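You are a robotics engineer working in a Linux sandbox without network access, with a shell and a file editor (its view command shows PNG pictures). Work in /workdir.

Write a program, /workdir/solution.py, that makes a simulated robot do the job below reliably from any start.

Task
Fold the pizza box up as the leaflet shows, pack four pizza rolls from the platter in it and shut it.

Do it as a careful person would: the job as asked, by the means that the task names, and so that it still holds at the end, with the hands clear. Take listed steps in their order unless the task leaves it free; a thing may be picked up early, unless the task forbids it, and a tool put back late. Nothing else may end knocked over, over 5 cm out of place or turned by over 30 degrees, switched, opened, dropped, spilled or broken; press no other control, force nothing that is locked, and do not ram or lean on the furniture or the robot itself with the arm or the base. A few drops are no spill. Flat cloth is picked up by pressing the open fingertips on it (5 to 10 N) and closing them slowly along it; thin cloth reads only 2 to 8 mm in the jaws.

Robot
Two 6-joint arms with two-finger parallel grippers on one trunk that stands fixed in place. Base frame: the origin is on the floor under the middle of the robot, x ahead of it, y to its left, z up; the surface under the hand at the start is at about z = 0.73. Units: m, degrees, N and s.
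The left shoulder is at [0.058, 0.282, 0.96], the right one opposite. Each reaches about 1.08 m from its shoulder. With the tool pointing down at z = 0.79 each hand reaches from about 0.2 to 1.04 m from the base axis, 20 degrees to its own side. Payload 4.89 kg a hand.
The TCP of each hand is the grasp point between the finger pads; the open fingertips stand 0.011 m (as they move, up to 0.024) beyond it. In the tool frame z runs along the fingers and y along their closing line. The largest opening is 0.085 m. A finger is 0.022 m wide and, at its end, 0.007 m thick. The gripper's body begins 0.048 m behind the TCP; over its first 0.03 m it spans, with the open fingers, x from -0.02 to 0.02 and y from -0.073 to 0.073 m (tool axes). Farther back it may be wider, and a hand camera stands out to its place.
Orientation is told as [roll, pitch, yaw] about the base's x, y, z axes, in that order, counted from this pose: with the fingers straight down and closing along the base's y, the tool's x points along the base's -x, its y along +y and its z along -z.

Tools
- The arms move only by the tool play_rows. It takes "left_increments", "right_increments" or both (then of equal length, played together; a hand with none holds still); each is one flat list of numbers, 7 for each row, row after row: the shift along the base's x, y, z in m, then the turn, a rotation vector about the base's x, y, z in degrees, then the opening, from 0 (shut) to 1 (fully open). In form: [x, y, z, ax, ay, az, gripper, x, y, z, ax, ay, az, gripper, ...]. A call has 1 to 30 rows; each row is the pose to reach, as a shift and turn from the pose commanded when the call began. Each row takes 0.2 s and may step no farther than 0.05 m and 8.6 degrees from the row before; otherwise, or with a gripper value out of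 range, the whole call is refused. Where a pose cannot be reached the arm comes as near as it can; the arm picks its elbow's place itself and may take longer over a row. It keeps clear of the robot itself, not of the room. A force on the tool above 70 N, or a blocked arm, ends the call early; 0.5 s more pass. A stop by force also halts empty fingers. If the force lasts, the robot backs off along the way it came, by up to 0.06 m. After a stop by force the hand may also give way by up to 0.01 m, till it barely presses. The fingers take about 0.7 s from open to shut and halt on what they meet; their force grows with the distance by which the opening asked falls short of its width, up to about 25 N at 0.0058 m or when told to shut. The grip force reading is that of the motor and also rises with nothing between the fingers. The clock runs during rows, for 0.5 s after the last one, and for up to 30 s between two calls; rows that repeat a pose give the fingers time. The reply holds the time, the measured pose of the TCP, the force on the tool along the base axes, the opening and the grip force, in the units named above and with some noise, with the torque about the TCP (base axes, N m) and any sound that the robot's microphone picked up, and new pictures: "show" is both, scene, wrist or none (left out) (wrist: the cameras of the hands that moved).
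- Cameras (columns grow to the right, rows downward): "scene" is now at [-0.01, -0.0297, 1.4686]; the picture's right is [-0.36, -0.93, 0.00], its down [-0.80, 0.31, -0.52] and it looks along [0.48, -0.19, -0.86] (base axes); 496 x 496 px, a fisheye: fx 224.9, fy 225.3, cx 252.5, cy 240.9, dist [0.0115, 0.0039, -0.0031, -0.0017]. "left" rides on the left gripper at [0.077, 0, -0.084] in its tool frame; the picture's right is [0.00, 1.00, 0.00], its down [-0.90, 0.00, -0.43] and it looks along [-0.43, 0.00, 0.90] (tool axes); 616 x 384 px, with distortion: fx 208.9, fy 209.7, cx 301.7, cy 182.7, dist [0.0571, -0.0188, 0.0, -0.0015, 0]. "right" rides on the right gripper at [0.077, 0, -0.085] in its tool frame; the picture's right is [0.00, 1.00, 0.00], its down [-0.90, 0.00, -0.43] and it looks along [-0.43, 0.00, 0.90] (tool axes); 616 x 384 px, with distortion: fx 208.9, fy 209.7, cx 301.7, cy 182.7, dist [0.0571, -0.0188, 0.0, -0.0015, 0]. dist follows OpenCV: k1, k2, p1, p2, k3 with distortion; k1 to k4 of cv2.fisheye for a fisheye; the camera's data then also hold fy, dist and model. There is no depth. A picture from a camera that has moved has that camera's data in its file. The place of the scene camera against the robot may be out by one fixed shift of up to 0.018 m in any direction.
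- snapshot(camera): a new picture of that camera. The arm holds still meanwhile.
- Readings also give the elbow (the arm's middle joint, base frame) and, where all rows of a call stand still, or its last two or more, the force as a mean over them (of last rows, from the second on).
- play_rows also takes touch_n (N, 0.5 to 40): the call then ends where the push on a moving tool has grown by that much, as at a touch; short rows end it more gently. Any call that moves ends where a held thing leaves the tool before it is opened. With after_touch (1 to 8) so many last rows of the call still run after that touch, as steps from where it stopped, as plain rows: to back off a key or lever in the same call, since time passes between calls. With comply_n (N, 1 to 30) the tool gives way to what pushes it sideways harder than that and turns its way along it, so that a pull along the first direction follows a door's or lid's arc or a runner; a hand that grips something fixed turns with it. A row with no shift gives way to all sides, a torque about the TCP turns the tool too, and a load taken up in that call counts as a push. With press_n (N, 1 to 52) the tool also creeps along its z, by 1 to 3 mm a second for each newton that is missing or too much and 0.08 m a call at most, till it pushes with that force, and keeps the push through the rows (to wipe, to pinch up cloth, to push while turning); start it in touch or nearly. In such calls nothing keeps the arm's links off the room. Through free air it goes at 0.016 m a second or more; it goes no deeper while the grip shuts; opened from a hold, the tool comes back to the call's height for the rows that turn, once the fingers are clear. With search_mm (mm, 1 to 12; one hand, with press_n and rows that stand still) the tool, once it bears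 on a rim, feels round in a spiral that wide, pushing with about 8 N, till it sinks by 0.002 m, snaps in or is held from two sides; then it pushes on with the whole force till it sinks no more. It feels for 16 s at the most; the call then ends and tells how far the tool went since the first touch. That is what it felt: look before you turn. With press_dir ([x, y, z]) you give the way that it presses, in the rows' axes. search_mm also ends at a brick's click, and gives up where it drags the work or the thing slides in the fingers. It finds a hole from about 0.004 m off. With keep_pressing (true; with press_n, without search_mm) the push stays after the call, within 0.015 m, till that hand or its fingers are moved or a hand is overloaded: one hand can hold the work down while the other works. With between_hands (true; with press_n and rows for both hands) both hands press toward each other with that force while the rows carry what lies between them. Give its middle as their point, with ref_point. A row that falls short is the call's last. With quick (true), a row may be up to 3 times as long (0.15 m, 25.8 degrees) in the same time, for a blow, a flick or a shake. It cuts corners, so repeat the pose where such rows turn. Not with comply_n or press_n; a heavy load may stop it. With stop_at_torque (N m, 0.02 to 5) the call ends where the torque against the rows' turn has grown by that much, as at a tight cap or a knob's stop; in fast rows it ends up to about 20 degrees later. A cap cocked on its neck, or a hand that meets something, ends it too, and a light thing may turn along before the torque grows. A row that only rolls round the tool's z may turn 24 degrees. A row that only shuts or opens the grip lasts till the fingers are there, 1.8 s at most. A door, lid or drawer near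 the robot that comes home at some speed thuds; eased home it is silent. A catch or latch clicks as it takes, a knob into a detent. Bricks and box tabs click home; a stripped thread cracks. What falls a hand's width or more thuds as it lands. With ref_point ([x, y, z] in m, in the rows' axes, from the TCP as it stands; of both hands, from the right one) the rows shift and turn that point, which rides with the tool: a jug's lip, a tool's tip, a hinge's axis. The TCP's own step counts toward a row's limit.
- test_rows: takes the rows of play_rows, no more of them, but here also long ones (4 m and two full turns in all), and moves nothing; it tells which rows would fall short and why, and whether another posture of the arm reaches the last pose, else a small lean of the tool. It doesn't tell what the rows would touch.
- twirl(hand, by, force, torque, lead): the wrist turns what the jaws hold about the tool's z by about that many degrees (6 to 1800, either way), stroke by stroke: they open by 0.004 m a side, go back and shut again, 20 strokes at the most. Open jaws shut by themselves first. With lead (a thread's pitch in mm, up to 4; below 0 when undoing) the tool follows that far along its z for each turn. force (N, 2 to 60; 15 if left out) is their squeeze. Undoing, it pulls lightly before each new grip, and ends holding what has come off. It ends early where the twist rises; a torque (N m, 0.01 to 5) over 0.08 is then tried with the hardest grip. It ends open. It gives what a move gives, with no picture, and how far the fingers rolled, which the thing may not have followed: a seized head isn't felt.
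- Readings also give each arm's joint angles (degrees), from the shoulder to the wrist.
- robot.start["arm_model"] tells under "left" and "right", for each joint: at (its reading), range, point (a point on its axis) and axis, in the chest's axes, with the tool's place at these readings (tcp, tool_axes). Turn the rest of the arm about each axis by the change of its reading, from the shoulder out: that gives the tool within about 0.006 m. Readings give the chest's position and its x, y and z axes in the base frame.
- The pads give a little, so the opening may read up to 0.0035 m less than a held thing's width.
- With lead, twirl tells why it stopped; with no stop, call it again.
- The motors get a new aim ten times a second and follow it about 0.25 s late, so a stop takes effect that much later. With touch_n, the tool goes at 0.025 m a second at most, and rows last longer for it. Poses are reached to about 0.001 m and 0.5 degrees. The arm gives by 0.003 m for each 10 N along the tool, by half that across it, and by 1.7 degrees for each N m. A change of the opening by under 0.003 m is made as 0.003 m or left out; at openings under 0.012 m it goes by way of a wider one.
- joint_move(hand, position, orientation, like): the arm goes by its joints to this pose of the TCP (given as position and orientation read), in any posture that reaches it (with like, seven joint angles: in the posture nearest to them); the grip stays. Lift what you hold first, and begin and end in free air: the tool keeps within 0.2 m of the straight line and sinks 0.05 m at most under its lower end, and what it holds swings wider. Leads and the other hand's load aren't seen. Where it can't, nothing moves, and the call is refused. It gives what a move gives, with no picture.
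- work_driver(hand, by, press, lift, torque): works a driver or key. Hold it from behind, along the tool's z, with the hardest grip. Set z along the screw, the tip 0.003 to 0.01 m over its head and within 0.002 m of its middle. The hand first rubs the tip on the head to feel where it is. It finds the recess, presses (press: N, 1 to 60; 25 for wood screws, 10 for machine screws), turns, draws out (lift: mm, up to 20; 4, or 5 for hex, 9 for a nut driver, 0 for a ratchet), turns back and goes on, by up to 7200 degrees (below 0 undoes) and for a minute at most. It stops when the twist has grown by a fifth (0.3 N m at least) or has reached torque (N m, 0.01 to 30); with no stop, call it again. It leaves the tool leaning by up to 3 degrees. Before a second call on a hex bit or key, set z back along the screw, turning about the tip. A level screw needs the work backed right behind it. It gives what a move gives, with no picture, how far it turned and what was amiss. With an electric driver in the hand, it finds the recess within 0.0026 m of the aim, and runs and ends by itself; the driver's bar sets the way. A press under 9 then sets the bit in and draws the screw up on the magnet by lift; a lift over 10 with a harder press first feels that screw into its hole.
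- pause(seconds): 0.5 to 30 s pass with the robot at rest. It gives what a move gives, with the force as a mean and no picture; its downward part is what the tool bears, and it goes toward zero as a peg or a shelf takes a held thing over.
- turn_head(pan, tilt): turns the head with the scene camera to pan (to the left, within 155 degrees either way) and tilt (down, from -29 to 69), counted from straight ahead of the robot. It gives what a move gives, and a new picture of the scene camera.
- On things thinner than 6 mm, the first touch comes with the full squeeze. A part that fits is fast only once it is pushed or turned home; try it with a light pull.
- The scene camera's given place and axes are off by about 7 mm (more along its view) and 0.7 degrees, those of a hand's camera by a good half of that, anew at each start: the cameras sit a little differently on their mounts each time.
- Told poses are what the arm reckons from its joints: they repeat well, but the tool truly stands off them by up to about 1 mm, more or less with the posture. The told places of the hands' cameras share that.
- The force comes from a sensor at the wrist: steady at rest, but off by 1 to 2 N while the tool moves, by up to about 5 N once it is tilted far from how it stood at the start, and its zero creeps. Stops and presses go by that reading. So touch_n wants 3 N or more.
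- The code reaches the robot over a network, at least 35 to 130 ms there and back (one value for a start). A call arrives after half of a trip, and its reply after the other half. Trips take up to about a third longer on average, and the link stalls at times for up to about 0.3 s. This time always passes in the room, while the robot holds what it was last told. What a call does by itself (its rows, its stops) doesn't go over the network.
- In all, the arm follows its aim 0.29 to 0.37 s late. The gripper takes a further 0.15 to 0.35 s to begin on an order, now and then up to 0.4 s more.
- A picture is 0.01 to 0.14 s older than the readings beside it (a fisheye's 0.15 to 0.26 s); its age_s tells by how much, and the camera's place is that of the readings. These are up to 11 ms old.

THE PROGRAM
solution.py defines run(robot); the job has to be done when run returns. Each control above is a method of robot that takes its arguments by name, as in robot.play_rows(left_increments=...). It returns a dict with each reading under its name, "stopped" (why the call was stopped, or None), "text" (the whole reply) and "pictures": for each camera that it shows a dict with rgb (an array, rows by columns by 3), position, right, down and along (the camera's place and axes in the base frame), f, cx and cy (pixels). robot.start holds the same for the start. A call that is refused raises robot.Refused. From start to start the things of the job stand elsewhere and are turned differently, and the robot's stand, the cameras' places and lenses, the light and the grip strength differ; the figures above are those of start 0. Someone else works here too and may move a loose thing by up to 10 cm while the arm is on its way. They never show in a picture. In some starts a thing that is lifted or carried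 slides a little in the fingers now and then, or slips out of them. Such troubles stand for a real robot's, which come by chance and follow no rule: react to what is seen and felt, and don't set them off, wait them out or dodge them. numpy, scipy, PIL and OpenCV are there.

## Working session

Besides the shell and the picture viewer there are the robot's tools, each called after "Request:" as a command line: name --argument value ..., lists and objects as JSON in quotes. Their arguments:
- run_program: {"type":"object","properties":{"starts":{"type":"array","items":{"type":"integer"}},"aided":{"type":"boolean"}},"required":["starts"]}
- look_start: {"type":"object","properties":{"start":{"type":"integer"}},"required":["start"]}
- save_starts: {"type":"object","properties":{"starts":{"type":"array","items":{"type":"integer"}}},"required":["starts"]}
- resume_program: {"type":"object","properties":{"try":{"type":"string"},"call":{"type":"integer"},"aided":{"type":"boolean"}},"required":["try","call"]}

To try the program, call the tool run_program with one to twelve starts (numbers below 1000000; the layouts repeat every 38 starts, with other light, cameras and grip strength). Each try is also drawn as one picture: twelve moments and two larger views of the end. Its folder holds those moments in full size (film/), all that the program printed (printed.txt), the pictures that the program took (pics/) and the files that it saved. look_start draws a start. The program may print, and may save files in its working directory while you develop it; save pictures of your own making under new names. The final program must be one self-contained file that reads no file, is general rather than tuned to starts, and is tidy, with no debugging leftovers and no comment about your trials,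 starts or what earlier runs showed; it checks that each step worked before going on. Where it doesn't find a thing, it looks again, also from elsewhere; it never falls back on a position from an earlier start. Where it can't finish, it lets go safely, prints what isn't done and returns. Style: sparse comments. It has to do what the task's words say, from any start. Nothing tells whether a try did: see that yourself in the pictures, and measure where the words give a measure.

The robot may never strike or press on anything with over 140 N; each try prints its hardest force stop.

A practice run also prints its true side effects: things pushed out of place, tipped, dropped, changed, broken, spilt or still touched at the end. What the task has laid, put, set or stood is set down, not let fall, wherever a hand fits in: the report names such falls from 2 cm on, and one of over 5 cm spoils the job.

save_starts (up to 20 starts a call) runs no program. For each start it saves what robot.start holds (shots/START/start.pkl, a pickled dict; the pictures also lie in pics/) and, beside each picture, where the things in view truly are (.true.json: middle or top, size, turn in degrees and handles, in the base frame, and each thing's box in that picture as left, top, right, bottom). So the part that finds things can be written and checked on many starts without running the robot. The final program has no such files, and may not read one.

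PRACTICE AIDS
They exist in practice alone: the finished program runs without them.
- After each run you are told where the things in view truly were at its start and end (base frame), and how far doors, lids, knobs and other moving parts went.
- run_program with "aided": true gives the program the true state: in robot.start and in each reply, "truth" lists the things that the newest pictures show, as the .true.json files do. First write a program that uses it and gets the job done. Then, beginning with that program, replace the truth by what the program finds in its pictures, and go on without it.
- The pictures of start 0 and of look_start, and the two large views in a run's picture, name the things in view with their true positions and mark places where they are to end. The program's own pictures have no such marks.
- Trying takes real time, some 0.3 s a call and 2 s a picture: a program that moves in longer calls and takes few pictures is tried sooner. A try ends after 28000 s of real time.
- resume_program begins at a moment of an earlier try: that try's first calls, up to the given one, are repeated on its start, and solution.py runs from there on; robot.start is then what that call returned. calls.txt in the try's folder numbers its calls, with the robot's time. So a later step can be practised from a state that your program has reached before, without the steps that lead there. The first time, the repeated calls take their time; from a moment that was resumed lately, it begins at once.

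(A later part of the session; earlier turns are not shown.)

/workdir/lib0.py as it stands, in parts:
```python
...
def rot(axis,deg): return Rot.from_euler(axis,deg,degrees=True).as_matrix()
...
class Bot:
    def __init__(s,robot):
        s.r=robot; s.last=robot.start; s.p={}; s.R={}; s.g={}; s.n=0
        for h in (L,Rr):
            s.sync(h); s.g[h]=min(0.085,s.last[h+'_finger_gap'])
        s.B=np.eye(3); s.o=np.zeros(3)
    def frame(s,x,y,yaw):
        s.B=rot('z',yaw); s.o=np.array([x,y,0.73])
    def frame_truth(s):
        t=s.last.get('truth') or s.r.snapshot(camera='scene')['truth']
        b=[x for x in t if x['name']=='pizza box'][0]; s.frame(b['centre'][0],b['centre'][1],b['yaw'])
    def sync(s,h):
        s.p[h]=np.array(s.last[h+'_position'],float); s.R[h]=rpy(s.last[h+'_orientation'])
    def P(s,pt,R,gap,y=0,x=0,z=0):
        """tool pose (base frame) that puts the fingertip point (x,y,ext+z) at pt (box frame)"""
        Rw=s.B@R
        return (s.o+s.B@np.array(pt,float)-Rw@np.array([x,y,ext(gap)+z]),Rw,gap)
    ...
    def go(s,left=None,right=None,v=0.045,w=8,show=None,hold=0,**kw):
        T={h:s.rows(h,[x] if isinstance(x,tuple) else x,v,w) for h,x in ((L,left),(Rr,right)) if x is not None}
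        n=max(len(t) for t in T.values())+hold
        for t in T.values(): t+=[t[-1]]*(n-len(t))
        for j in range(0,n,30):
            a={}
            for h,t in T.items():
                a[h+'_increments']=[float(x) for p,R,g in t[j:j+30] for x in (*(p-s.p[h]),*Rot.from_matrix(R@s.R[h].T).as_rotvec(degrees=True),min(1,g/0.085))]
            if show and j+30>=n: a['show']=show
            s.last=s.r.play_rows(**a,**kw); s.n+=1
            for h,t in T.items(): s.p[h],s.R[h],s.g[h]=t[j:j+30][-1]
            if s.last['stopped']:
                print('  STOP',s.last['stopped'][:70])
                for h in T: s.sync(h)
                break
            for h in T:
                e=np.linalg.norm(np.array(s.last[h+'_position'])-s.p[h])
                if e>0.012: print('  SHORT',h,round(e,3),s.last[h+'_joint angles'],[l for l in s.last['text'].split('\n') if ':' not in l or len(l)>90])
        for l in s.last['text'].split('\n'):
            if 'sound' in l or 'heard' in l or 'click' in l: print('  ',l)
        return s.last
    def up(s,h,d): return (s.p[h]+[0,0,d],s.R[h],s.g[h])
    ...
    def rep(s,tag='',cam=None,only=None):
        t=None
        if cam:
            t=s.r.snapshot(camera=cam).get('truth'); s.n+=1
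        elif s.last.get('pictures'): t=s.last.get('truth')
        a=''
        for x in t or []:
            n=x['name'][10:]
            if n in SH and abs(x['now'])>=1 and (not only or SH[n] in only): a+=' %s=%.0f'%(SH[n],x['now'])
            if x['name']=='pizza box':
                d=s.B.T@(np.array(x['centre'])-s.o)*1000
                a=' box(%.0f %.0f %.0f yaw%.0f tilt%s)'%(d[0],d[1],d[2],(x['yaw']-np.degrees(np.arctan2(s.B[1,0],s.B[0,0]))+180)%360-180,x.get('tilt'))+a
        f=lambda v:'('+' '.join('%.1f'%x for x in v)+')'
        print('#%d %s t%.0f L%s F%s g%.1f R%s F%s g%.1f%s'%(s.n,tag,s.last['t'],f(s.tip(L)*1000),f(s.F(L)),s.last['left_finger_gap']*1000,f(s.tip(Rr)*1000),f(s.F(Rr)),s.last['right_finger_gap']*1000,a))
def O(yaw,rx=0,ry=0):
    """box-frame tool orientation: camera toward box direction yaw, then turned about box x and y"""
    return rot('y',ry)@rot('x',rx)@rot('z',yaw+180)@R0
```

Request:
run_program --starts '[25]' --aided true

```text
start 25: the program ran to its end; ended at 37 s after 15 calls; force stops 0; side effects: pizza box is still touched; picture: runs/012_start25/film.png
truly, at the start (base frame, m): pizza box middle [0.645, -0.137, 0.731], turned 144.0 degrees; pizza roll middle [0.817, 0.108, 0.745], turned 124.0 degrees; pizza box inside top [0.644, -0.138, 0.733], turned 144.0 degrees; pizza roll middle [0.866, 0.176, 0.745], turned 54.0 degrees; pizza roll middle [0.941, 0.122, 0.745], turned -166.0 degrees; pizza roll middle [0.892, 0.054, 0.745], turned -96.0 degrees; pizza box back wall middle [0.576, -0.231, 0.731], turned to -0.0 degrees (shut 90.0, open 0.0); pizza box left back ear middle [0.667, -0.297, 0.731], turned to 0.0 degrees (shut 90.0, open 0.0); pizza box lid middle [0.51, -0.322, 0.731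], turned to 0.0 degrees (shut 90.0, open 0.0); pizza box left lid wing middle [0.59, -0.385, 0.731], turned to 0.0 degrees (shut 90.0, open 0.0); pizza box left side middle [0.736, -0.203, 0.731], turned to 0.0 degrees (shut 90.0, open 0.0); pizza box right back ear middle [0.486, -0.165, 0.731], turned to 0.0 degrees (shut 90.0, open 0.0); pizza box right lid wing middle [0.426, -0.264, 0.731], turned to 0.0 degrees (shut 90.0, open 0.0); pizza box right side middle [0.555, -0.07, 0.731], turned to 0.0 degrees (shut 90.0, open 0.0); pizza box lid flap middle [0.446, -0.408, 0.731], turned to 0.0 degrees (shut 90.0, open 0.0); pizza box leaflet middle [0.91, -0.307, 0.863], turned -118.0 degrees
truly, at the end (base frame, m): pizza box middle [0.647, -0.138, 0.731], turned 144.0 degrees; pizza roll middle [0.817, 0.108, 0.745], turned 124.0 degrees; pizza box inside top [0.646, -0.139, 0.733], turned 144.0 degrees; pizza roll middle [0.941, 0.122, 0.745], turned -166.0 degrees; pizza roll middle [0.892, 0.054, 0.745], turned -96.0 degrees; pizza box back wall middle [0.578, -0.232, 0.731], turned to 0.0 degrees (shut 90.0, open 0.0); pizza box right side middle [0.558, -0.072, 0.74], turned to 18.5 degrees (shut 90.0, open 0.0); pizza box left side middle [0.738, -0.204, 0.732], turned to 0.0 degrees (shut 90.0, open 0.0); pizza box right back ear middle [0.489, -0.167, 0.74], turned to 0.0 degrees (shut 90.0, open 0.0); pizza box front wall middle [0.717, -0.043, 0.732], turned to 0.0 degrees (shut 90.0, open 0.0); pizza box left back ear middle [0.669, -0.298, 0.732], turned to 0.0 degrees (shut 90.0, open 0.0); pizza box right front ear middle [0.627, 0.023, 0.74], turned to 0.0 degrees (shut 90.0, open 0.0); pizza box wall top middle [0.734, -0.02, 0.732], turned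 to -0.0 degrees (shut 90.0, open 0.0); pizza box left front ear middle [0.807, -0.109, 0.732], turned to 0.0 degrees (shut 90.0, open 0.0); pizza box inner wall middle [0.75, 0.003, 0.732], turned to -0.0 degrees (shut 90.0, open 0.0); pizza box lid middle [0.512, -0.323, 0.731], turned to -0.0 degrees (shut 90.0, open 0.0)
truly, parts that move: pizza box back wall turns from 90 (shut) to 0 (open) degrees: -0 at the start, -0 to -0 on the way, 0 at the end; pizza box left back ear turns from 90 (shut) to 0 (open) degrees: 0 at the start, 0 to 0 on the way, 0 at the end; pizza box lid turns from 90 (shut) to 0 (open) degrees: 0 at the start, 0 to 0 on the way, -0 at the end; pizza box left lid wing turns from 90 (shut) to 0 (open) degrees: 0 at the start, 0 to 0 on the way, 0 at the end; pizza box left side turns from 90 (shut) to 0 (open) degrees: 0 at the start, 0 to 0 on the way, 0 at the end; pizza box right back ear turns from 90 (shut) to 0 (open) degrees: 0 at the start, 0 to 0 on the way, 0 at the end; pizza box right lid wing turns from 90 (shut) to 0 (open) degrees: 0 at the start, 0 to 0 on the way, 0 at the end; pizza box right side turns from 90 (shut) to 0 (open) degrees: 0 at the start, 0 to 44.1 on the way, 18.5 at the end
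  SHORT right 0.015 [6.4, 36.9, 0.0, 114.3, 164.8, 75.1, -45.8] []
#5 down t12 L(118.3 0.5 2.7) F(0.0 0.0 0.6) g50.4 R(-0.7 19.7 6.5) F(3.4 3.7 34.5) g63.6
#6 in t14 L(110.5 0.2 2.4) F(12.4 -0.5 1.7) g52.0 R(-0.8 19.6 6.5) F(2.4 3.3 33.8) g63.6
#7 up10 t16 L(109.4 0.2 11.4) F(7.4 -0.5 -1.6) g51.2 R(-1.4 19.7 6.4) F(2.2 3.7 34.1) g63.6 box(-1 -1 1 yaw0 tilt0) RS=8
#8 up20 t17 L(107.8 0.2 20.1) F(8.8 -1.9 -2.3) g51.6 R(-1.4 19.7 6.4) F(1.9 4.0 33.3) g63.6 box(-2 -1 1 yaw0 tilt0) RS=15
#9 up30 t19 L(105.6 0.1 30.4) F(8.8 -2.0 -1.2) g51.6 R(-1.5 19.6 6.4) F(1.5 3.6 33.3) g63.6 box(-2 -1 1 yaw0 tilt0) RS=24
#10 up40 t20 L(101.4 -0.1 40.3) F(10.5 -2.4 2.1) g51.6 R(-1.7 19.6 6.4) F(1.5 3.1 33.4) g63.6 box(-2 -0 1 yaw0 tilt0) RS=34
#11 up50 t22 L(97.0 0.2 49.2) F(9.8 -2.0 4.7) g51.6 R(-1.7 19.6 6.4) F(1.7 2.8 33.0) g63.6 box(-2 -0 1 yaw0 tilt0) RS=44
#12 out t24 L(99.5 0.4 41.7) F(0.2 -0.6 0.7) g85.2 R(-1.8 19.5 6.4) F(1.9 2.8 34.1) g63.6 box(-2 -0 1 yaw0 tilt0) RS=18
#13 free t26 L(98.5 -0.2 100.8) F(0.1 -0.7 0.6) g85.2 R(-1.8 19.5 6.5) F(2.0 2.7 33.8) g63.6 box(-2 -0 1 yaw0 tilt0) RS=18
#15 later t37 L(98.5 -0.1 100.8) F(0.1 -0.7 0.5) g85.2 R(-1.8 19.3 6.5) F(1.6 2.4 33.6) g63.6 box(-2 -0 1 yaw0 tilt0) RS=18
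```

```bash
cd /workdir
cat > exp1.py <<'EOF'
def S(t): return np.sin(np.radians(t))
def C(t): return np.cos(np.radians(t))
def hinged(b,hinge,out,along,R0_,lean,u,z,g,pad=True):
    """pose at u outward of the hinge and height z; tool leaning outward by lean; outer pad tip if pad else tip middle"""
    o=np.array([C(out),S(out),0]); ax=np.cross([0,0,1],o)
    R=Rot.from_rotvec(ax*lean,degrees=True).as_matrix()@R0_
    s=np.sign(R0_[:,1]@o)
    return b.P(o*(hinge+u)+ax*along+[0,0,z],R,g,y=s*g/2 if pad else 0)
def hold(b,h,pt,R,g=0.06,d=0.009):
    b.go(**{h:b.P([pt[0],pt[1],0.085],R,g)})
    b.go(**{h:b.P([pt[0],pt[1],0.015],R,g)})
    b.go(**{h:b.P([pt[0],pt[1],-d],R,g)},v=0.004)
def lift(b,h,hinge,out,along,R,Ln,top=50,push=0.007,g=0.05):
    f=lambda lean,u,z:hinged(b,hinge,out,along,R,lean,u,z,g)
    b.go(**{h:f(4,Ln+0.006,0.10)}); b.go(**{h:f(4,Ln+0.006,0.01)})
    b.go(**{h:f(4,Ln+0.006,0.0002)},v=0.003,hold=2); b.rep('down')
    r=Ln-push
    b.go(**{h:f(4,r,0.0002)},v=0.002,hold=2); b.rep('in')
    b.go(**{h:[f(4+t/2,r*C(t),0.0002+(r+0.002)*S(t)) for t in range(5,top+1,5)]},hold=2,show='wrist'); b.rep('lifted')
def side(b,h,o,out,along,R,over):
    lift(b,h,0.0865,out,along,R,0.051)
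    g=0.05
    f=lambda lean,u,z:hinged(b,0.0865,out,along,R,lean,u,z,g)
    b.go(**{h:[f(25,0.02,0.036),f(15,0.008,0.03),f(0,0.0015,0.024)]},v=0.005,hold=2,show='wrist'); b.rep('upright')
    # pinch
    m=lambda t,g:hinged(b,0.0865,out,along,R,90-t,0.022*C(t),0.0015+0.022*S(t),g,False)
    b.go(**{h:[hinged(b,0.0865,out,along,R,0,0.0015,0.0235,gg) for gg in (0.044,0.038,0.032,0.026,0.02,0.014,0.008)]+[m(90,0)]},hold=3); b.rep('pinch')
    b.go(**{o:[b.up(o,0.03),(b.p[o]-b.R[o][:,2]*0.2,b.R[o],b.g[o])]})
    for t in over:
        b.go(**{h:[m(u,0) for u in np.linspace(90,t,6)]},hold=2,show='wrist'); b.rep('over%d'%t)
        b.go(**{h:[m(u,0) for u in np.linspace(t,90,5)]})
        b.go(**{h:m(90,0.03)},hold=4,show='wrist'); b.rep('open')
        if t!=over[-1]: b.go(**{h:m(90,0)},hold=4)
    b.go(**{h:b.up(h,0.1)})
EOF
cat lib0.py exp1.py > solution.py; cat >> solution.py <<'EOF'
def run(robot):
    b=Bot(robot); b.frame_truth()
    hold(b,Rr,[0,0.04],O(90,rx=-20))
    side(b,L,Rr,0,-0.03,O(-90),[105,115])
    b.rep('',cam='scene'); b.frame_truth()
    hold(b,L,[0,-0.04],O(-90,rx=20))
    side(b,Rr,L,180,-0.03,O(90),[110,115])
    b.rep('',cam='scene')
EOF
sed -i "s/t=s.last.get('truth') or s.r.snapshot(camera='scene')\['truth'\]/t=s.truth/; s/t=s.r.snapshot(camera=cam).get('truth'); s.n+=1/t=s.truth=s.r.snapshot(camera=cam).get('truth'); s.n+=1/; s/s.B=np.eye(3); s.o=np.zeros(3)/s.B=np.eye(3); s.o=np.zeros(3); s.truth=s.last.get('truth')/; s/if e>0.012/if e>0.02/" lib0.py solution.py
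```

```text
(no output)
```

Request:
run_program --starts '[25]' --aided true

```text
start 25: the program ran to its end; ended at 87 s after 40 calls; force stops 0; side effects: none; picture: runs/013_start25/film.png
truly, at the start (base frame, m): pizza box middle [0.645, -0.137, 0.731], turned 144.0 degrees; pizza roll middle [0.817, 0.108, 0.745], turned 124.0 degrees; pizza box inside top [0.644, -0.138, 0.733], turned 144.0 degrees; pizza roll middle [0.866, 0.176, 0.745], turned 54.0 degrees; pizza roll middle [0.941, 0.122, 0.745], turned -166.0 degrees; pizza roll middle [0.892, 0.054, 0.745], turned -96.0 degrees; pizza box back wall middle [0.576, -0.231, 0.731], turned to -0.0 degrees (shut 90.0, open 0.0); pizza box left back ear middle [0.667, -0.297, 0.731], turned to 0.0 degrees (shut 90.0, open 0.0); pizza box lid middle [0.51, -0.322, 0.731], turned to 0.0 degrees (shut 90.0, open 0.0); pizza box left lid wing middle [0.59, -0.385, 0.731], turned to 0.0 degrees (shut 90.0, open 0.0); pizza box left side middle [0.736, -0.203, 0.731], turned to 0.0 degrees (shut 90.0, open 0.0); pizza box right back ear middle [0.486, -0.165, 0.731], turned to 0.0 degrees (shut 90.0, open 0.0); pizza box right lid wing middle [0.426, -0.264, 0.731], turned to 0.0 degrees (shut 90.0, open 0.0); pizza box right side middle [0.555, -0.07, 0.731], turned to 0.0 degrees (shut 90.0, open 0.0); pizza box lid flap middle [0.446, -0.408, 0.731], turned to 0.0 degrees (shut 90.0, open 0.0); pizza box leaflet middle [0.91, -0.307, 0.863], turned -118.0 degrees
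truly, at the end (base frame, m): pizza box middle [0.637, -0.131, 0.732], turned 143.0 degrees; pizza roll middle [0.817, 0.108, 0.745], turned 124.0 degrees; pizza box inside top [0.636, -0.132, 0.733], turned 143.0 degrees; pizza roll middle [0.866, 0.176, 0.745], turned 54.0 degrees; pizza roll middle [0.941, 0.122, 0.745], turned -166.0 degrees; pizza roll middle [0.892, 0.054, 0.745], turned -96.0 degrees; pizza box front wall middle [0.708, -0.037, 0.732], turned to 0.1 degrees (shut 90.0, open 0.0); pizza box wall top middle [0.725, -0.014, 0.732], turned to -0.0 degrees (shut 90.0, open 0.0); pizza box left side middle [0.725, -0.196, 0.744], turned to 29.1 degrees (shut 90.0, open 0.0); pizza box left front ear middle [0.795, -0.102, 0.744], turned to 0.0 degrees (shut 90.0, open 0.0); pizza box inner wall middle [0.742, 0.009, 0.732], turned to 0.0 degrees (shut 90.0, open 0.0); pizza box right front ear middle [0.629, 0.022, 0.754], turned to 0.0 degrees (shut 90.0, open 0.0); pizza box left back ear middle [0.654, -0.29, 0.744], turned to 0.0 degrees (shut 90.0, open 0.0); pizza box right side middle [0.558, -0.072, 0.754], turned to 61.0 degrees (shut 90.0, open 0.0); pizza box back wall middle [0.567, -0.225, 0.731], turned to -0.0 degrees (shut 90.0, open 0.0); pizza box leaflet middle [0.91, -0.307, 0.863], turned -118.0 degrees
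truly, parts that move: pizza box back wall turns from 90 (shut) to 0 (open) degrees: -0 at the start, -0 to -0 on the way, -0 at the end; pizza box left back ear turns from 90 (shut) to 0 (open) degrees: 0 at the start, 0 to 0.1 on the way, 0 at the end; pizza box lid turns from 90 (shut) to 0 (open) degrees: 0 at the start, 0 to 0 on the way, 0 at the end; pizza box left lid wing turns from 90 (shut) to 0 (open) degrees: 0 at the start, 0 to 0.1 on the way, 0.1 at the end; pizza box left side turns from 90 (shut) to 0 (open) degrees: 0 at the start, 0 to 74.3 on the way, 29.1 at the end; pizza box right back ear turns from 90 (shut) to 0 (open) degrees: 0 at the start, 0 to 0 on the way, 0 at the end; pizza box right lid wing turns from 90 (shut) to 0 (open) degrees: 0 at the start, 0 to 0 on the way, 0 at the end; pizza box right side turns from 90 (shut) to 0 (open) degrees: 0 at the start, 0 to 114.7 on the way, 61 at the end
7 48.2) F(10.8 -2.4 4.1) g51.6 R(-1.8 39.6 6.4) F(0.6 2.3 34.5) g63.6 box(-2 -0 1 yaw-1 tilt0) RS=42
  SHORT left 0.024 [31.6, 46.5, 0.0, 75.6, 119.5, 90.4, -94.7] []
#9 upright t23 L(66.0 -30.6 48.8) F(17.6 -0.7 52.0) g55.6 R(-1.6 39.5 6.5) F(0.1 1.1 32.7) g63.6 box(-3 -1 1 yaw-1 tilt0) RS=76
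#10 pinch t26 L(83.7 -30.1 22.5) F(-7.4 1.0 0.1) g3.2 R(-1.9 39.4 6.5) F(1.6 2.1 35.5) g64.0
  STOP stopped in row 3 (right hand): the held thing left the tool; the comma
#12 over105 t31 L(81.3 -30.3 22.1) F(0.0 1.1 -0.2) g2.8 R(0.2 70.6 91.1) F(0.4 0.1 0.6) g60.0 box(-0 -1 2 yaw0 tilt0) RS=104
#14 open t35 L(86.5 -30.3 23.5) F(0.1 0.4 -0.1) g30.0 R(0.2 70.6 91.1) F(0.3 0.1 0.4) g60.0 box(-12 -0 2 yaw-1 tilt0) RS=58
#16 over115 t40 L(76.7 -30.3 26.3) F(0.5 2.6 11.4) g2.8 R(0.2 70.8 91.3) F(0.4 -0.3 0.3) g60.0 box(2 -3 1 yaw0 tilt0) RS=115
#18 open t44 L(86.6 -30.0 23.2) F(0.4 0.5 -0.1) g30.0 R(0.2 70.6 91.1) F(0.3 -0.4 0.8) g60.0 box(-7 -2 2 yaw-1 tilt0) RS=65
#20  t46 L(86.9 -30.1 123.5) F(-0.4 0.3 -0.2) g30.0 R(0.2 70.6 91.1) F(0.7 -0.4 0.4) g60.0 box(-8 -2 2 yaw-1 tilt0) RS=61
#26 down t56 L(-0.4 -40.3 6.7) F(4.8 1.4 30.0) g62.8 R(-118.6 30.2 2.4) F(-0.3 -0.5 1.3) g50.0
#27 in t59 L(-0.3 -40.2 6.8) F(6.2 1.3 30.4) g63.2 R(-110.9 30.8 3.7) F(-13.2 -0.1 -0.3) g51.6
#28 lifted t62 L(-0.1 -40.2 6.7) F(6.2 1.4 30.1) g62.8 R(-97.9 31.1 50.2) F(-8.2 0.3 3.8) g51.2 box(1 1 1 yaw-1 tilt0) LS=46 RS=61
  SHORT right 0.024 [7.8, 37.4, 0.0, 95.4, 135.8, 92.7, -44.6] []
#29 upright t65 L(0.1 -40.4 6.8) F(5.3 0.3 29.1) g62.8 R(-76.1 30.5 46.1) F(-19.8 9.5 40.1) g55.2 box(1 1 1 yaw-1 tilt0) LS=68 RS=61
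  SHORT right 0.028 [6.0, 38.3, 0.0, 91.9, 131.9, 91.5, -46.4] []
#30 pinch t68 L(-0.1 -40.8 6.6) F(5.7 1.3 28.3) g62.8 R(-98.6 30.6 49.5) F(-17.5 11.6 51.0) g0.0
  STOP stopped in row 3 (left hand): the held thing left the tool; the comman
#32 over110 t72 L(0.4 -70.2 91.3) F(0.0 0.3 -1.0) g60.0 R(-79.1 29.4 21.9) F(-1.0 0.2 0.8) g0.0 box(45 5 1 yaw2 tilt0) LS=26 RS=61
#34 open t76 L(0.5 -70.1 91.3) F(-0.3 -0.1 -0.8) g60.0 R(-87.0 30.2 23.0) F(0.0 0.1 0.6) g30.0 box(22 3 2 yaw1 tilt0) LS=25 RS=61
#36 over115 t81 L(0.4 -70.2 91.3) F(-0.3 -0.1 -0.7) g60.0 R(-77.4 30.4 21.8) F(-0.3 0.1 0.3) g0.0 box(22 3 2 yaw1 tilt0) LS=29 RS=61
#38 open t85 L(0.6 -70.2 91.3) F(-0.5 -0.1 -0.7) g60.0 R(-86.0 29.7 24.3) F(0.3 0.1 0.8) g30.0 box(18 2 2 yaw0 tilt0) LS=29 RS=61
#40  t87 L(0.5 -70.1 91.2) F(-0.3 -0.1 -0.5) g60.0 R(-86.4 29.7 124.0) F(0.5 -0.3 -0.3) g30.0 box(18 2 2 yaw0 tilt0) LS=29 RS=61
```

```bash
cd /workdir; cat lib0.py exp1.py > solution.py; cat >> solution.py <<'EOF'
def run(robot):
    b=Bot(robot); b.frame_truth()
    hold(b,Rr,[0,0.12],O(90,rx=-25),d=0.005)
    b.go(right=b.P([0,0.12,0.02],O(90,rx=-25),0.06))
    hold(b,Rr,[-0.03,0.05],O(90,rx=-25,ry=0))
    h=L; R=O(-90); al=-0.03
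    lift(b,h,0.0865,0,al,R,0.051)
    f=lambda lean,u,z,g=0.05,pad=True:hinged(b,0.0865,0,al,R,lean,u,z,g,pad)
    b.go(left=[f(29,0.06,0.036),f(30,0.055,0.006)],v=0.01,hold=2,show='wrist'); b.rep('under')
    def on(t,lean,g=0.05,pad=True,rho=0.036,off=0.0015): return f(lean,rho*C(t)+off*S(t),0.0015+rho*S(t)-off*C(t),g,pad)
    b.go(left=[on(t,min(35,90-t)) for t in range(20,91,10)],hold=2,show='wrist'); b.rep('90')
    b.go(left=f(0,0.07,0.04),v=0.015,show='wrist'); b.rep('rest')
    b.go(left=f(0,0.07,0.02,0,False),hold=3)
    for T,wait in ((90,0),(90,15),(120,0),(140,0),(140,15),(160,0),(172,0)):
        arc=[on(t,0,0,False,0.036,0.008-0.005*max(0,-C(t))) for t in np.linspace(50,T,10)]
        b.go(left=arc,hold=2,show='wrist'); b.rep('at%d'%T)
        if wait: b.last=robot.pause(seconds=wait); b.n+=1; b.rep('waited')
        b.go(left=arc[::-1]+[f(0,0.07,0.02,0,False)],hold=2,show='wrist'); b.rep('rest')
EOF
```

```text
(no output)
```

Request:
run_program --starts '[25]' --aided true

```text
start 25: the program ran to its end; ended at 113 s after 32 calls; force stops 0; side effects: pizza box is still touched; picture: runs/014_start25/film.png
truly, at the start (base frame, m): pizza box middle [0.645, -0.137, 0.731], turned 144.0 degrees; pizza roll middle [0.817, 0.108, 0.745], turned 124.0 degrees; pizza box inside top [0.644, -0.138, 0.733], turned 144.0 degrees; pizza roll middle [0.866, 0.176, 0.745], turned 54.0 degrees; pizza roll middle [0.941, 0.122, 0.745], turned -166.0 degrees; pizza roll middle [0.892, 0.054, 0.745], turned -96.0 degrees; pizza box back wall middle [0.576, -0.231, 0.731], turned to -0.0 degrees (shut 90.0, open 0.0); pizza box left back ear middle [0.667, -0.297, 0.731], turned to 0.0 degrees (shut 90.0, open 0.0); pizza box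 lid middle [0.51, -0.322, 0.731], turned to 0.0 degrees (shut 90.0, open 0.0); pizza box left lid wing middle [0.59, -0.385, 0.731], turned to 0.0 degrees (shut 90.0, open 0.0); pizza box left side middle [0.736, -0.203, 0.731], turned to 0.0 degrees (shut 90.0, open 0.0); pizza box right back ear middle [0.486, -0.165, 0.731], turned to 0.0 degrees (shut 90.0, open 0.0); pizza box right lid wing middle [0.426, -0.264, 0.731], turned to 0.0 degrees (shut 90.0, open 0.0); pizza box right side middle [0.555, -0.07, 0.731], turned to 0.0 degrees (shut 90.0, open 0.0); pizza box lid flap middle [0.446, -0.408, 0.731], turned to 0.0 degrees (shut 90.0, open 0.0); pizza box leaflet middle [0.91, -0.307, 0.863], turned -118.0 degrees
truly, at the end (base frame, m): pizza box middle [0.652, -0.142, 0.731], turned 142.0 degrees; pizza roll middle [0.817, 0.108, 0.745], turned 124.0 degrees; pizza box inside top [0.651, -0.143, 0.733], turned 142.0 degrees; pizza roll middle [0.866, 0.176, 0.745], turned 54.0 degrees; pizza roll middle [0.941, 0.122, 0.745], turned -166.0 degrees; pizza roll middle [0.892, 0.054, 0.745], turned -96.0 degrees; pizza box back wall middle [0.581, -0.234, 0.732], turned to 0.1 degrees (shut 90.0, open 0.0); pizza box right side middle [0.582, -0.087, 0.757], turned to 85.1 degrees (shut 90.0, open 0.0); pizza box left side middle [0.741, -0.21, 0.732], turned to 0.1 degrees (shut 90.0, open 0.0); pizza box left back ear middle [0.67, -0.302, 0.732], turned to 0.0 degrees (shut 90.0, open 0.0); pizza box right front ear middle [0.644, 0.011, 0.756], turned to -22.6 degrees (shut 90.0, open 0.0); pizza box right back ear middle [0.504, -0.171, 0.756], turned to -22.6 degrees (shut 90.0, open 0.0); pizza box lid middle [0.512, -0.323, 0.732], turned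 to -0.1 degrees (shut 90.0, open 0.0); pizza box front wall middle [0.724, -0.049, 0.732], turned to 0.1 degrees (shut 90.0, open 0.0); pizza box left lid wing middle [0.591, -0.388, 0.732], turned to 0.0 degrees (shut 90.0, open 0.0); pizza box left front ear middle [0.813, -0.117, 0.732], turned to 0.1 degrees (shut 90.0, open 0.0)
truly, parts that move: pizza box back wall turns from 90 (shut) to 0 (open) degrees: -0 at the start, -0 to 0.1 on the way, 0.1 at the end; pizza box left back ear turns from 90 (shut) to 0 (open) degrees: 0 at the start, 0 to 0 on the way, 0 at the end; pizza box lid turns from 90 (shut) to 0 (open) degrees: 0 at the start, -0.2 to 0.2 on the way, -0.1 at the end; pizza box left lid wing turns from 90 (shut) to 0 (open) degrees: 0 at the start, 0 to 0 on the way, 0 at the end; pizza box left side turns from 90 (shut) to 0 (open) degrees: 0 at the start, 0 to 0.1 on the way, 0.1 at the end; pizza box right back ear turns from 90 (shut) to 0 (open) degrees: 0 at the start, -37.1 to 0 on the way, -22.6 at the end; pizza box right lid wing turns from 90 (shut) to 0 (open) degrees: 0 at the start, 0 to 0 on the way, 0 at the end; pizza box right side turns from 90 (shut) to 0 (open) degrees: 0 at the start, 0 to 149.8 on the way, 85.1 at the end
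2.7 4.2) g51.6 R(-31.4 49.5 7.4) F(1.2 2.4 36.4) g63.6 box(-2 -0 1 yaw-1 tilt0) RS=43
#13 under t28 L(119.8 -30.0 18.5) F(-0.2 -1.0 1.5) g50.4 R(-31.5 49.4 7.4) F(2.3 2.0 36.9) g63.6 box(-3 -1 1 yaw-1 tilt0) RS=17
#14 90 t31 L(63.6 -29.7 38.2) F(3.8 0.3 0.3) g50.8 R(-31.5 49.4 7.4) F(2.2 1.1 36.7) g63.6 box(-3 -1 1 yaw-1 tilt0) RS=84
#15 rest t33 L(131.2 -30.4 40.0) F(-0.2 0.6 -0.1) g50.4 R(-31.6 49.3 7.4) F(1.9 1.0 37.0) g63.6 box(-3 -1 1 yaw-1 tilt0) RS=42
#17 at90 t39 L(93.3 -30.1 46.0) F(5.6 1.7 17.5) g0.0 R(-34.3 50.1 7.1) F(-3.2 1.8 33.4) g64.0 box(-9 -0 1 yaw-2 tilt0) RS=82
#18 rest t42 L(156.4 -30.7 19.6) F(-0.3 0.3 -0.1) g0.0 R(-34.2 50.1 7.1) F(-2.7 0.7 33.8) g64.0 box(-9 -0 1 yaw-2 tilt0) RS=42
#19 at90 t45 L(94.8 -30.4 37.7) F(3.3 1.7 -1.4) g0.0 R(-34.4 50.0 7.1) F(-2.6 0.1 33.2) g63.6 box(-9 -1 1 yaw-2 tilt0) RS=85
#20 waited t61 L(94.7 -30.6 37.7) F(3.1 1.0 -1.2) g0.0 R(-34.3 49.9 7.1) F(-2.2 -0.4 33.7) g63.6
#21 rest t64 L(155.8 -30.4 20.1) F(-0.4 0.3 0.2) g0.0 R(-34.3 49.9 7.1) F(-1.7 -0.2 33.9) g63.6 box(-9 -1 1 yaw-2 tilt0) RS=49
#22 at120 t67 L(74.0 -30.3 35.5) F(3.6 1.9 0.7) g0.0 R(-34.1 49.9 7.1) F(-2.2 -0.2 33.6) g63.6 box(-9 -1 1 yaw-2 tilt0) RS=110
#23 rest t71 L(156.8 -30.7 19.9) F(-0.2 0.3 0.0) g0.0 R(-34.1 49.9 7.1) F(-1.8 -0.1 33.8) g63.6 box(-9 -1 1 yaw-2 tilt0) RS=57
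#24 at140 t74 L(61.7 -29.8 28.7) F(3.6 1.7 1.8) g0.0 R(-34.2 49.9 7.1) F(-1.9 -0.6 33.4) g63.6 box(-9 -1 1 yaw-2 tilt0) RS=130
#25 rest t77 L(156.6 -30.3 19.6) F(-0.4 0.6 0.1) g0.0 R(-34.1 49.8 7.1) F(-2.2 0.3 33.7) g63.6 box(-9 -1 1 yaw-2 tilt0) RS=67
#26 at140 t80 L(61.1 -30.4 28.9) F(2.2 1.4 2.9) g0.0 R(-34.0 49.9 7.1) F(-1.9 -0.4 33.6) g63.6 box(-9 -0 1 yaw-2 tilt0) RS=130
#27 waited t96 L(61.0 -30.4 28.8) F(2.1 1.2 2.9) g0.0 R(-34.0 49.8 7.1) F(-1.5 -0.3 33.5) g63.6
#28 rest t100 L(156.3 -30.8 20.4) F(0.0 0.5 -0.1) g0.0 R(-33.9 49.8 7.1) F(-2.0 -0.2 34.1) g63.6 box(-9 -0 1 yaw-2 tilt0) RS=78
#29 at160 t103 L(54.7 -30.2 22.0) F(8.1 1.9 11.6) g0.0 R(-33.9 49.8 7.1) F(-2.5 -0.8 33.1) g63.6 box(-9 -0 1 yaw-2 tilt0) RS=144 RFE=-18 RBE=-18
#30 rest t106 L(156.6 -30.3 20.0) F(-0.2 0.3 -0.2) g0.0 R(-33.9 49.8 7.1) F(-0.9 -0.6 34.0) g63.6 box(-9 -0 1 yaw-2 tilt0) RS=81 RFE=-6 RBE=-6
#31 at172 t109 L(52.4 -30.3 18.2) F(12.2 1.9 19.3) g0.0 R(-33.9 49.8 7.0) F(-2.5 -1.1 32.7) g63.6 box(-9 -1 1 yaw-2 tilt0) RS=150 RFE=-37 RBE=-37
#32 rest t113 L(156.2 -30.4 20.2) F(-0.3 0.1 0.2) g0.0 R(-33.9 49.8 7.1) F(-1.3 -0.7 33.7) g63.6 box(-9 -0 1 yaw-2 tilt0) RS=85 RFE=-23 RBE=-23
```

```bash
cd /workdir
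cat lib0.py exp1.py > solution.py; cat >> solution.py <<'EOF'
def run(robot):
    b=Bot(robot); b.frame(0.645,-0.137,144)
    h=L; R=O(-90); al=-0.03
    f=lambda lean,u,z,g=0.05,pad=True:hinged(b,0.0865,0,al,R,lean,u,z,g,pad)
    def on(t,lean,g=0.05,pad=True,rho=0.036,off=0.0015): return f(lean,rho*C(t)+off*S(t),0.0015+rho*S(t)-off*C(t),g,pad)
    for T,wait in ((140,5),(140,10),(140,30),(140,60),(140,120)):
        arc=[on(t,0,0,False,0.036,0.008-0.005*max(0,-C(t))) for t in np.linspace(50,T,10)]
        b.go(left=arc,hold=2,show='wrist'); b.rep('at%d'%T)
        while wait>0: b.last=robot.pause(seconds=min(30,wait)); b.n+=1; wait-=30
        b.go(left=arc[::-1]+[f(0,0.07,0.02,0,False)],hold=2,show='wrist'); b.rep('rest')
    for i in range(2):
        b.last=robot.pause(seconds=30); b.rep('later',cam='left')
EOF
```

```text
(no output)
```

Request:
resume_program --try "014_start25" --call 25 --aided true

```text
start 25: the program ran to its end; ended at 402 s after 23 calls; force stops 0; side effects: pizza box is still touched; picture: runs/015_start25/film.png
truly, at the start (base frame, m): pizza box middle [0.645, -0.137, 0.731], turned 144.0 degrees; pizza roll middle [0.817, 0.108, 0.745], turned 124.0 degrees; pizza box inside top [0.644, -0.138, 0.733], turned 144.0 degrees; pizza roll middle [0.866, 0.176, 0.745], turned 54.0 degrees; pizza roll middle [0.941, 0.122, 0.745], turned -166.0 degrees; pizza roll middle [0.892, 0.054, 0.745], turned -96.0 degrees; pizza box back wall middle [0.576, -0.231, 0.731], turned to -0.0 degrees (shut 90.0, open 0.0); pizza box left back ear middle [0.667, -0.297, 0.731], turned to 0.0 degrees (shut 90.0, open 0.0); pizza box lid middle [0.51, -0.322, 0.731], turned to 0.0 degrees (shut 90.0, open 0.0); pizza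 box left lid wing middle [0.59, -0.385, 0.731], turned to 0.0 degrees (shut 90.0, open 0.0); pizza box left side middle [0.736, -0.203, 0.731], turned to 0.0 degrees (shut 90.0, open 0.0); pizza box right back ear middle [0.486, -0.165, 0.731], turned to 0.0 degrees (shut 90.0, open 0.0); pizza box right lid wing middle [0.426, -0.264, 0.731], turned to 0.0 degrees (shut 90.0, open 0.0); pizza box right side middle [0.555, -0.07, 0.731], turned to 0.0 degrees (shut 90.0, open 0.0); pizza box lid flap middle [0.446, -0.408, 0.731], turned to 0.0 degrees (shut 90.0, open 0.0); pizza box leaflet middle [0.91, -0.307, 0.863], turned -118.0 degrees
truly, at the end (base frame, m): pizza box middle [0.652, -0.141, 0.731], turned 142.0 degrees; pizza roll middle [0.817, 0.108, 0.745], turned 124.0 degrees; pizza box inside top [0.651, -0.143, 0.733], turned 142.0 degrees; pizza roll middle [0.866, 0.176, 0.745], turned 54.0 degrees; pizza roll middle [0.941, 0.122, 0.745], turned -166.0 degrees; pizza roll middle [0.892, 0.054, 0.745], turned -96.0 degrees; pizza box back wall middle [0.581, -0.234, 0.732], turned to 0.1 degrees (shut 90.0, open 0.0); pizza box right side middle [0.58, -0.085, 0.757], turned to 77.2 degrees (shut 90.0, open 0.0); pizza box left side middle [0.741, -0.21, 0.732], turned to 0.1 degrees (shut 90.0, open 0.0); pizza box left back ear middle [0.669, -0.302, 0.732], turned to 0.0 degrees (shut 90.0, open 0.0); pizza box right front ear middle [0.652, 0.008, 0.756], turned to 0.0 degrees (shut 90.0, open 0.0); pizza box right back ear middle [0.508, -0.177, 0.756], turned to 0.0 degrees (shut 90.0, open 0.0); pizza box lid middle [0.512, -0.322, 0.732], turned to -0.1 degrees (shut 90.0, open 0.0); pizza box front wall middle [0.724, -0.049, 0.732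], turned to 0.1 degrees (shut 90.0, open 0.0); pizza box left lid wing middle [0.59, -0.388, 0.732], turned to -0.0 degrees (shut 90.0, open 0.0); pizza box left front ear middle [0.813, -0.117, 0.732], turned to 0.0 degrees (shut 90.0, open 0.0)
truly, parts that move: pizza box back wall turns from 90 (shut) to 0 (open) degrees: -0 at the start, -0 to 0.1 on the way, 0.1 at the end; pizza box left back ear turns from 90 (shut) to 0 (open) degrees: 0 at the start, 0 to 0 on the way, 0 at the end; pizza box lid turns from 90 (shut) to 0 (open) degrees: 0 at the start, -0.2 to 0.2 on the way, -0.1 at the end; pizza box left lid wing turns from 90 (shut) to 0 (open) degrees: 0 at the start, 0 to 0 on the way, -0 at the end; pizza box left side turns from 90 (shut) to 0 (open) degrees: 0 at the start, 0 to 0.1 on the way, 0.1 at the end; pizza box right back ear turns from 90 (shut) to 0 (open) degrees: 0 at the start, 0 to 0 on the way, 0 at the end; pizza box right lid wing turns from 90 (shut) to 0 (open) degrees: 0 at the start, 0 to 0 on the way, 0 at the end; pizza box right side turns from 90 (shut) to 0 (open) degrees: 0 at the start, 0 to 130.1 on the way, 77.2 at the end
#1 at140 t80 L(61.3 -29.8 29.7) F(2.2 1.2 2.9) g0.0 R(-34.1 49.7 7.1) F(-1.8 -0.4 33.4) g63.6 box(-9 -0 1 yaw-2 tilt0) RS=130
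#3 rest t90 L(156.6 -30.1 20.6) F(-0.4 0.3 -0.2) g0.0 R(-34.1 49.7 7.1) F(-1.1 -0.3 33.8) g63.6 box(-9 -0 1 yaw-2 tilt0) RS=76
#4 at140 t93 L(61.9 -29.8 29.2) F(1.9 1.6 3.1) g0.0 R(-34.1 49.6 7.1) F(-1.8 -0.3 33.5) g63.6 box(-9 -0 1 yaw-2 tilt0) RS=130
#6 rest t107 L(156.8 -29.7 20.8) F(-0.2 0.1 0.1) g0.0 R(-34.0 49.7 7.1) F(-1.0 -1.0 33.8) g63.6 box(-9 -0 1 yaw-2 tilt0) RS=77
#7 at140 t110 L(61.2 -29.5 29.5) F(2.0 1.6 3.1) g0.0 R(-33.9 49.6 7.1) F(-1.1 -0.5 33.8) g63.6 box(-9 -0 1 yaw-2 tilt0) RS=130
#9 rest t144 L(156.4 -29.9 20.4) F(-0.2 0.6 -0.3) g0.0 R(-33.8 49.5 7.1) F(-0.7 -0.0 33.7) g63.6 box(-8 -1 1 yaw-2 tilt0) RS=77
#10 at140 t147 L(61.4 -29.6 29.3) F(2.0 1.1 2.9) g0.0 R(-33.8 49.6 7.1) F(-1.0 -0.5 33.5) g63.6 box(-8 -1 1 yaw-2 tilt0) RS=130
#13 rest t212 L(156.5 -30.0 20.6) F(-0.0 0.4 0.1) g0.0 R(-33.6 49.5 7.0) F(-0.2 -0.1 33.7) g63.6 box(-8 -1 1 yaw-2 tilt0) RS=77
#14 at140 t215 L(61.8 -29.8 29.3) F(1.4 1.1 1.8) g0.0 R(-33.6 49.5 7.0) F(-0.3 -0.5 33.6) g63.6 box(-8 -1 1 yaw-2 tilt0) RS=130
#19 rest t341 L(156.4 -29.9 20.6) F(-0.1 -0.1 0.2) g0.0 R(-33.7 49.4 7.0) F(0.2 -0.6 33.4) g63.6 box(-9 -1 1 yaw-2 tilt0) RS=77
#20 later t371 L(156.4 -29.9 20.6) F(-0.0 -0.1 0.4) g0.0 R(-33.6 49.4 6.9) F(0.0 -0.7 33.4) g63.6 box(-9 -1 1 yaw-2 tilt0) RS=77
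#21 later t402 L(156.4 -29.9 20.6) F(-0.1 -0.2 0.3) g0.0 R(-33.5 49.5 6.9) F(0.5 -0.5 33.5) g63.6 box(-8 -1 1 yaw-2 tilt0) RS=77
```

```bash
cd /workdir
python3 - <<'EOF'
s=open('lib0.py').read()
a=s.index("    def frame_truth"); e=s.index("    def sync")
s=s[:a]+'''    def frame_truth(s,cam=None):
        if cam: s.rep('look',cam=cam)
        elif s.last.get('pictures') and s.last.get('truth'): s.truth=s.last['truth']
        T={x['name']:x for x in s.truth}; b=T['pizza box']; yaw=b['yaw']
        K={'back wall':(0,.0915),'front wall':(0,-.0915),'left side':(-.0865,0),'right side':(.0865,0)}
        A=[(0,0)];Bq=[b['centre'][:2]]
        for k,v in K.items():
            if 'pizza box '+k in T: A.append(v); Bq.append(T['pizza box '+k]['pivot'][:2])
        A=np.array(A,float);Bq=np.array(Bq)
        if len(A)>2:
            a=(A-A.mean(0))@[1,1j]; c=(Bq-Bq.mean(0))@[1,1j]; y2=np.degrees(np.angle((c*a.conj()).sum()))
            yaw+=np.clip((y2-yaw+180)%360-180,-.5,.5)
        o=(Bq-A@rot('z',yaw)[:2,:2].T).mean(0); s.frame(o[0],o[1],yaw)
    def wait(s,t): s.last=s.r.pause(seconds=t); s.n+=1
'''+s[e:]
s=s.replace("elif s.last.get('pictures'): t=s.last.get('truth')","elif s.last.get('pictures'): t=s.truth=s.last.get('truth')")
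open('lib0.py','w').write(s)
EOF
cat > exp1.py <<'EOF'
def S(t): return np.sin(np.radians(t))
def C(t): return np.cos(np.radians(t))
def hinged(b,hinge,out,along,R0_,lean,u,z,g,pad=1):
    """pose at u outward of the hinge and height z; tool leaning outward by lean; pad=1 outer pad tip, -1 inner pad tip, 0 middle"""
    o=np.array([C(out),S(out),0]); ax=np.cross([0,0,1],o)
    R=Rot.from_rotvec(ax*lean,degrees=True).as_matrix()@R0_
    s=np.sign(R0_[:,1]@o)
    return b.P(o*(hinge+u)+ax*along+[0,0,z],R,g,y=pad*s*g/2)
def hold(b,h,pt,R,g=0.05,d=0.008):
    b.go(**{h:[b.P([pt[0],pt[1],0.10],R,g),b.P([pt[0],pt[1],0.015],R,g)]+[b.P([pt[0],pt[1],z],R,g) for z in np.linspace(0.011,-d,5)]})
def away(b,h,y):
    b.go(**{h:[b.up(h,0.11),(b.p[h]+[0,0,0.13]+b.B@[0,y,0],b.R[h],b.g[h])]})
def lift(b,h,hinge,out,along,R,Ln,top=50,push=0.007,g=0.05,k=0.5):
    f=lambda lean,u,z:hinged(b,hinge,out,along,R,lean,u,z,g)
    r=Ln-push
    b.go(**{h:[f(4,Ln+0.007,0.11),f(4,Ln+0.007,0.008),f(4,Ln+0.007,0.004),f(4,Ln+0.007,0.0002),f(4,Ln+0.007,0.0002)]+[f(4,u,0.0002) for u in np.linspace(Ln+0.005,r,6)]},hold=1); b.rep('in')
    b.go(**{h:[f(4+t*k,r*C(t),0.0002+(r+0.002)*S(t)) for t in range(5,top+1,5)]},hold=2,show='wrist'); b.rep('lifted')
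def side(b,h,out,al,R,T):
    lift(b,h,0.0865,out,al,R,0.051)
    f=lambda lean,u,z:hinged(b,0.0865,out,al,R,lean,u,z,0.05)
    on=lambda t,lean,rho=0.036:f(lean,rho*C(t)+0.0015*S(t),0.0015+rho*S(t)-0.0015*C(t))
    b.go(**{h:[f(29,0.06,0.036),f(30,0.056,0.006)]+[on(t,max(5,min(35,90-t))) for t in np.linspace(20,T,14)]},v=0.015,hold=2,show='wrist'); b.rep('over')
    b.wait(4)
    b.go(**{h:[on(t,5) for t in np.linspace(T,80,5)]+[f(5,0.02,0.04),f(5,0.02,0.11)]},v=0.03,show='wrist'); b.rep('rest')
def ear(b,h,sx,sy,R,E):
    s=np.sign(R[0,1])*sx
    def f(u,v,z,g):
        # inner finger's pad at u inward of the side's hinge, its box-ward edge at v from the ear's hinge toward the middle
        return b.P([sx*(0.0865-u),sy*(0.088-v+0.011),z],R,g,y=-s*g/2)
    rho=0.04; z=0.022; g=0.07
    path=[f(-0.03,-0.03,0.11,g),f(-0.03,-0.03,z,g)]
    for e in range(0,91,15): path.append(f(rho*S(e)-0.004-0.011*C(e),-rho*C(e)-0.0015*S(e),z,g))
    for e in (105,120,130): path.append(f(rho*S(e),-rho*C(e)-0.0015,z,g))
    b.go(**{h:path},hold=1,show='wrist'); b.rep('ear130')
    v=0.036; u=v*np.tan(np.radians(180-E))+0.0015/C(180-E)
    b.go(**{h:[f(u+0.004,v-0.003,z,0.05),f(u,v,z,u+0.0025)]},hold=4,show='wrist'); b.rep('squeezed')
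    b.wait(3)
    b.go(**{h:[f(u+0.003,v-0.003,z,0.06)]*3+[f(0.04,0.008,z,g),f(0.043,-0.012,z,g),f(0.043,-0.012,0.11,g)]},show='wrist'); b.rep('rest')
EOF
cat lib0.py exp1.py > solution.py; cat >> solution.py <<'EOF'
def run(robot):
    b=Bot(robot); b.frame_truth()
    hold(b,Rr,[-0.015,0.05],O(90,rx=-20))
    side(b,L,0,-0.03,O(-90),150)
    away(b,Rr,0.1); b.frame_truth()
    hold(b,L,[0.005,-0.035],O(-90,rx=20))
    side(b,Rr,180,-0.045,O(90),150)
    b.frame_truth()
    ear(b,Rr,-1,1,O(90,rx=-5),150)
    ear(b,Rr,1,1,O(90,rx=-5),150)
    away(b,L,-0.1); b.frame_truth()
    hold(b,Rr,[0,0.035],O(90,rx=-20))
    ear(b,L,-1,-1,O(-90,rx=5),147)
    ear(b,L,1,-1,O(-90,rx=5),147)
    b.go(left=b.P([0,-0.1,0.13],O(-90),0.085),show='wrist'); b.rep()
EOF
```

```text
(no output)
```

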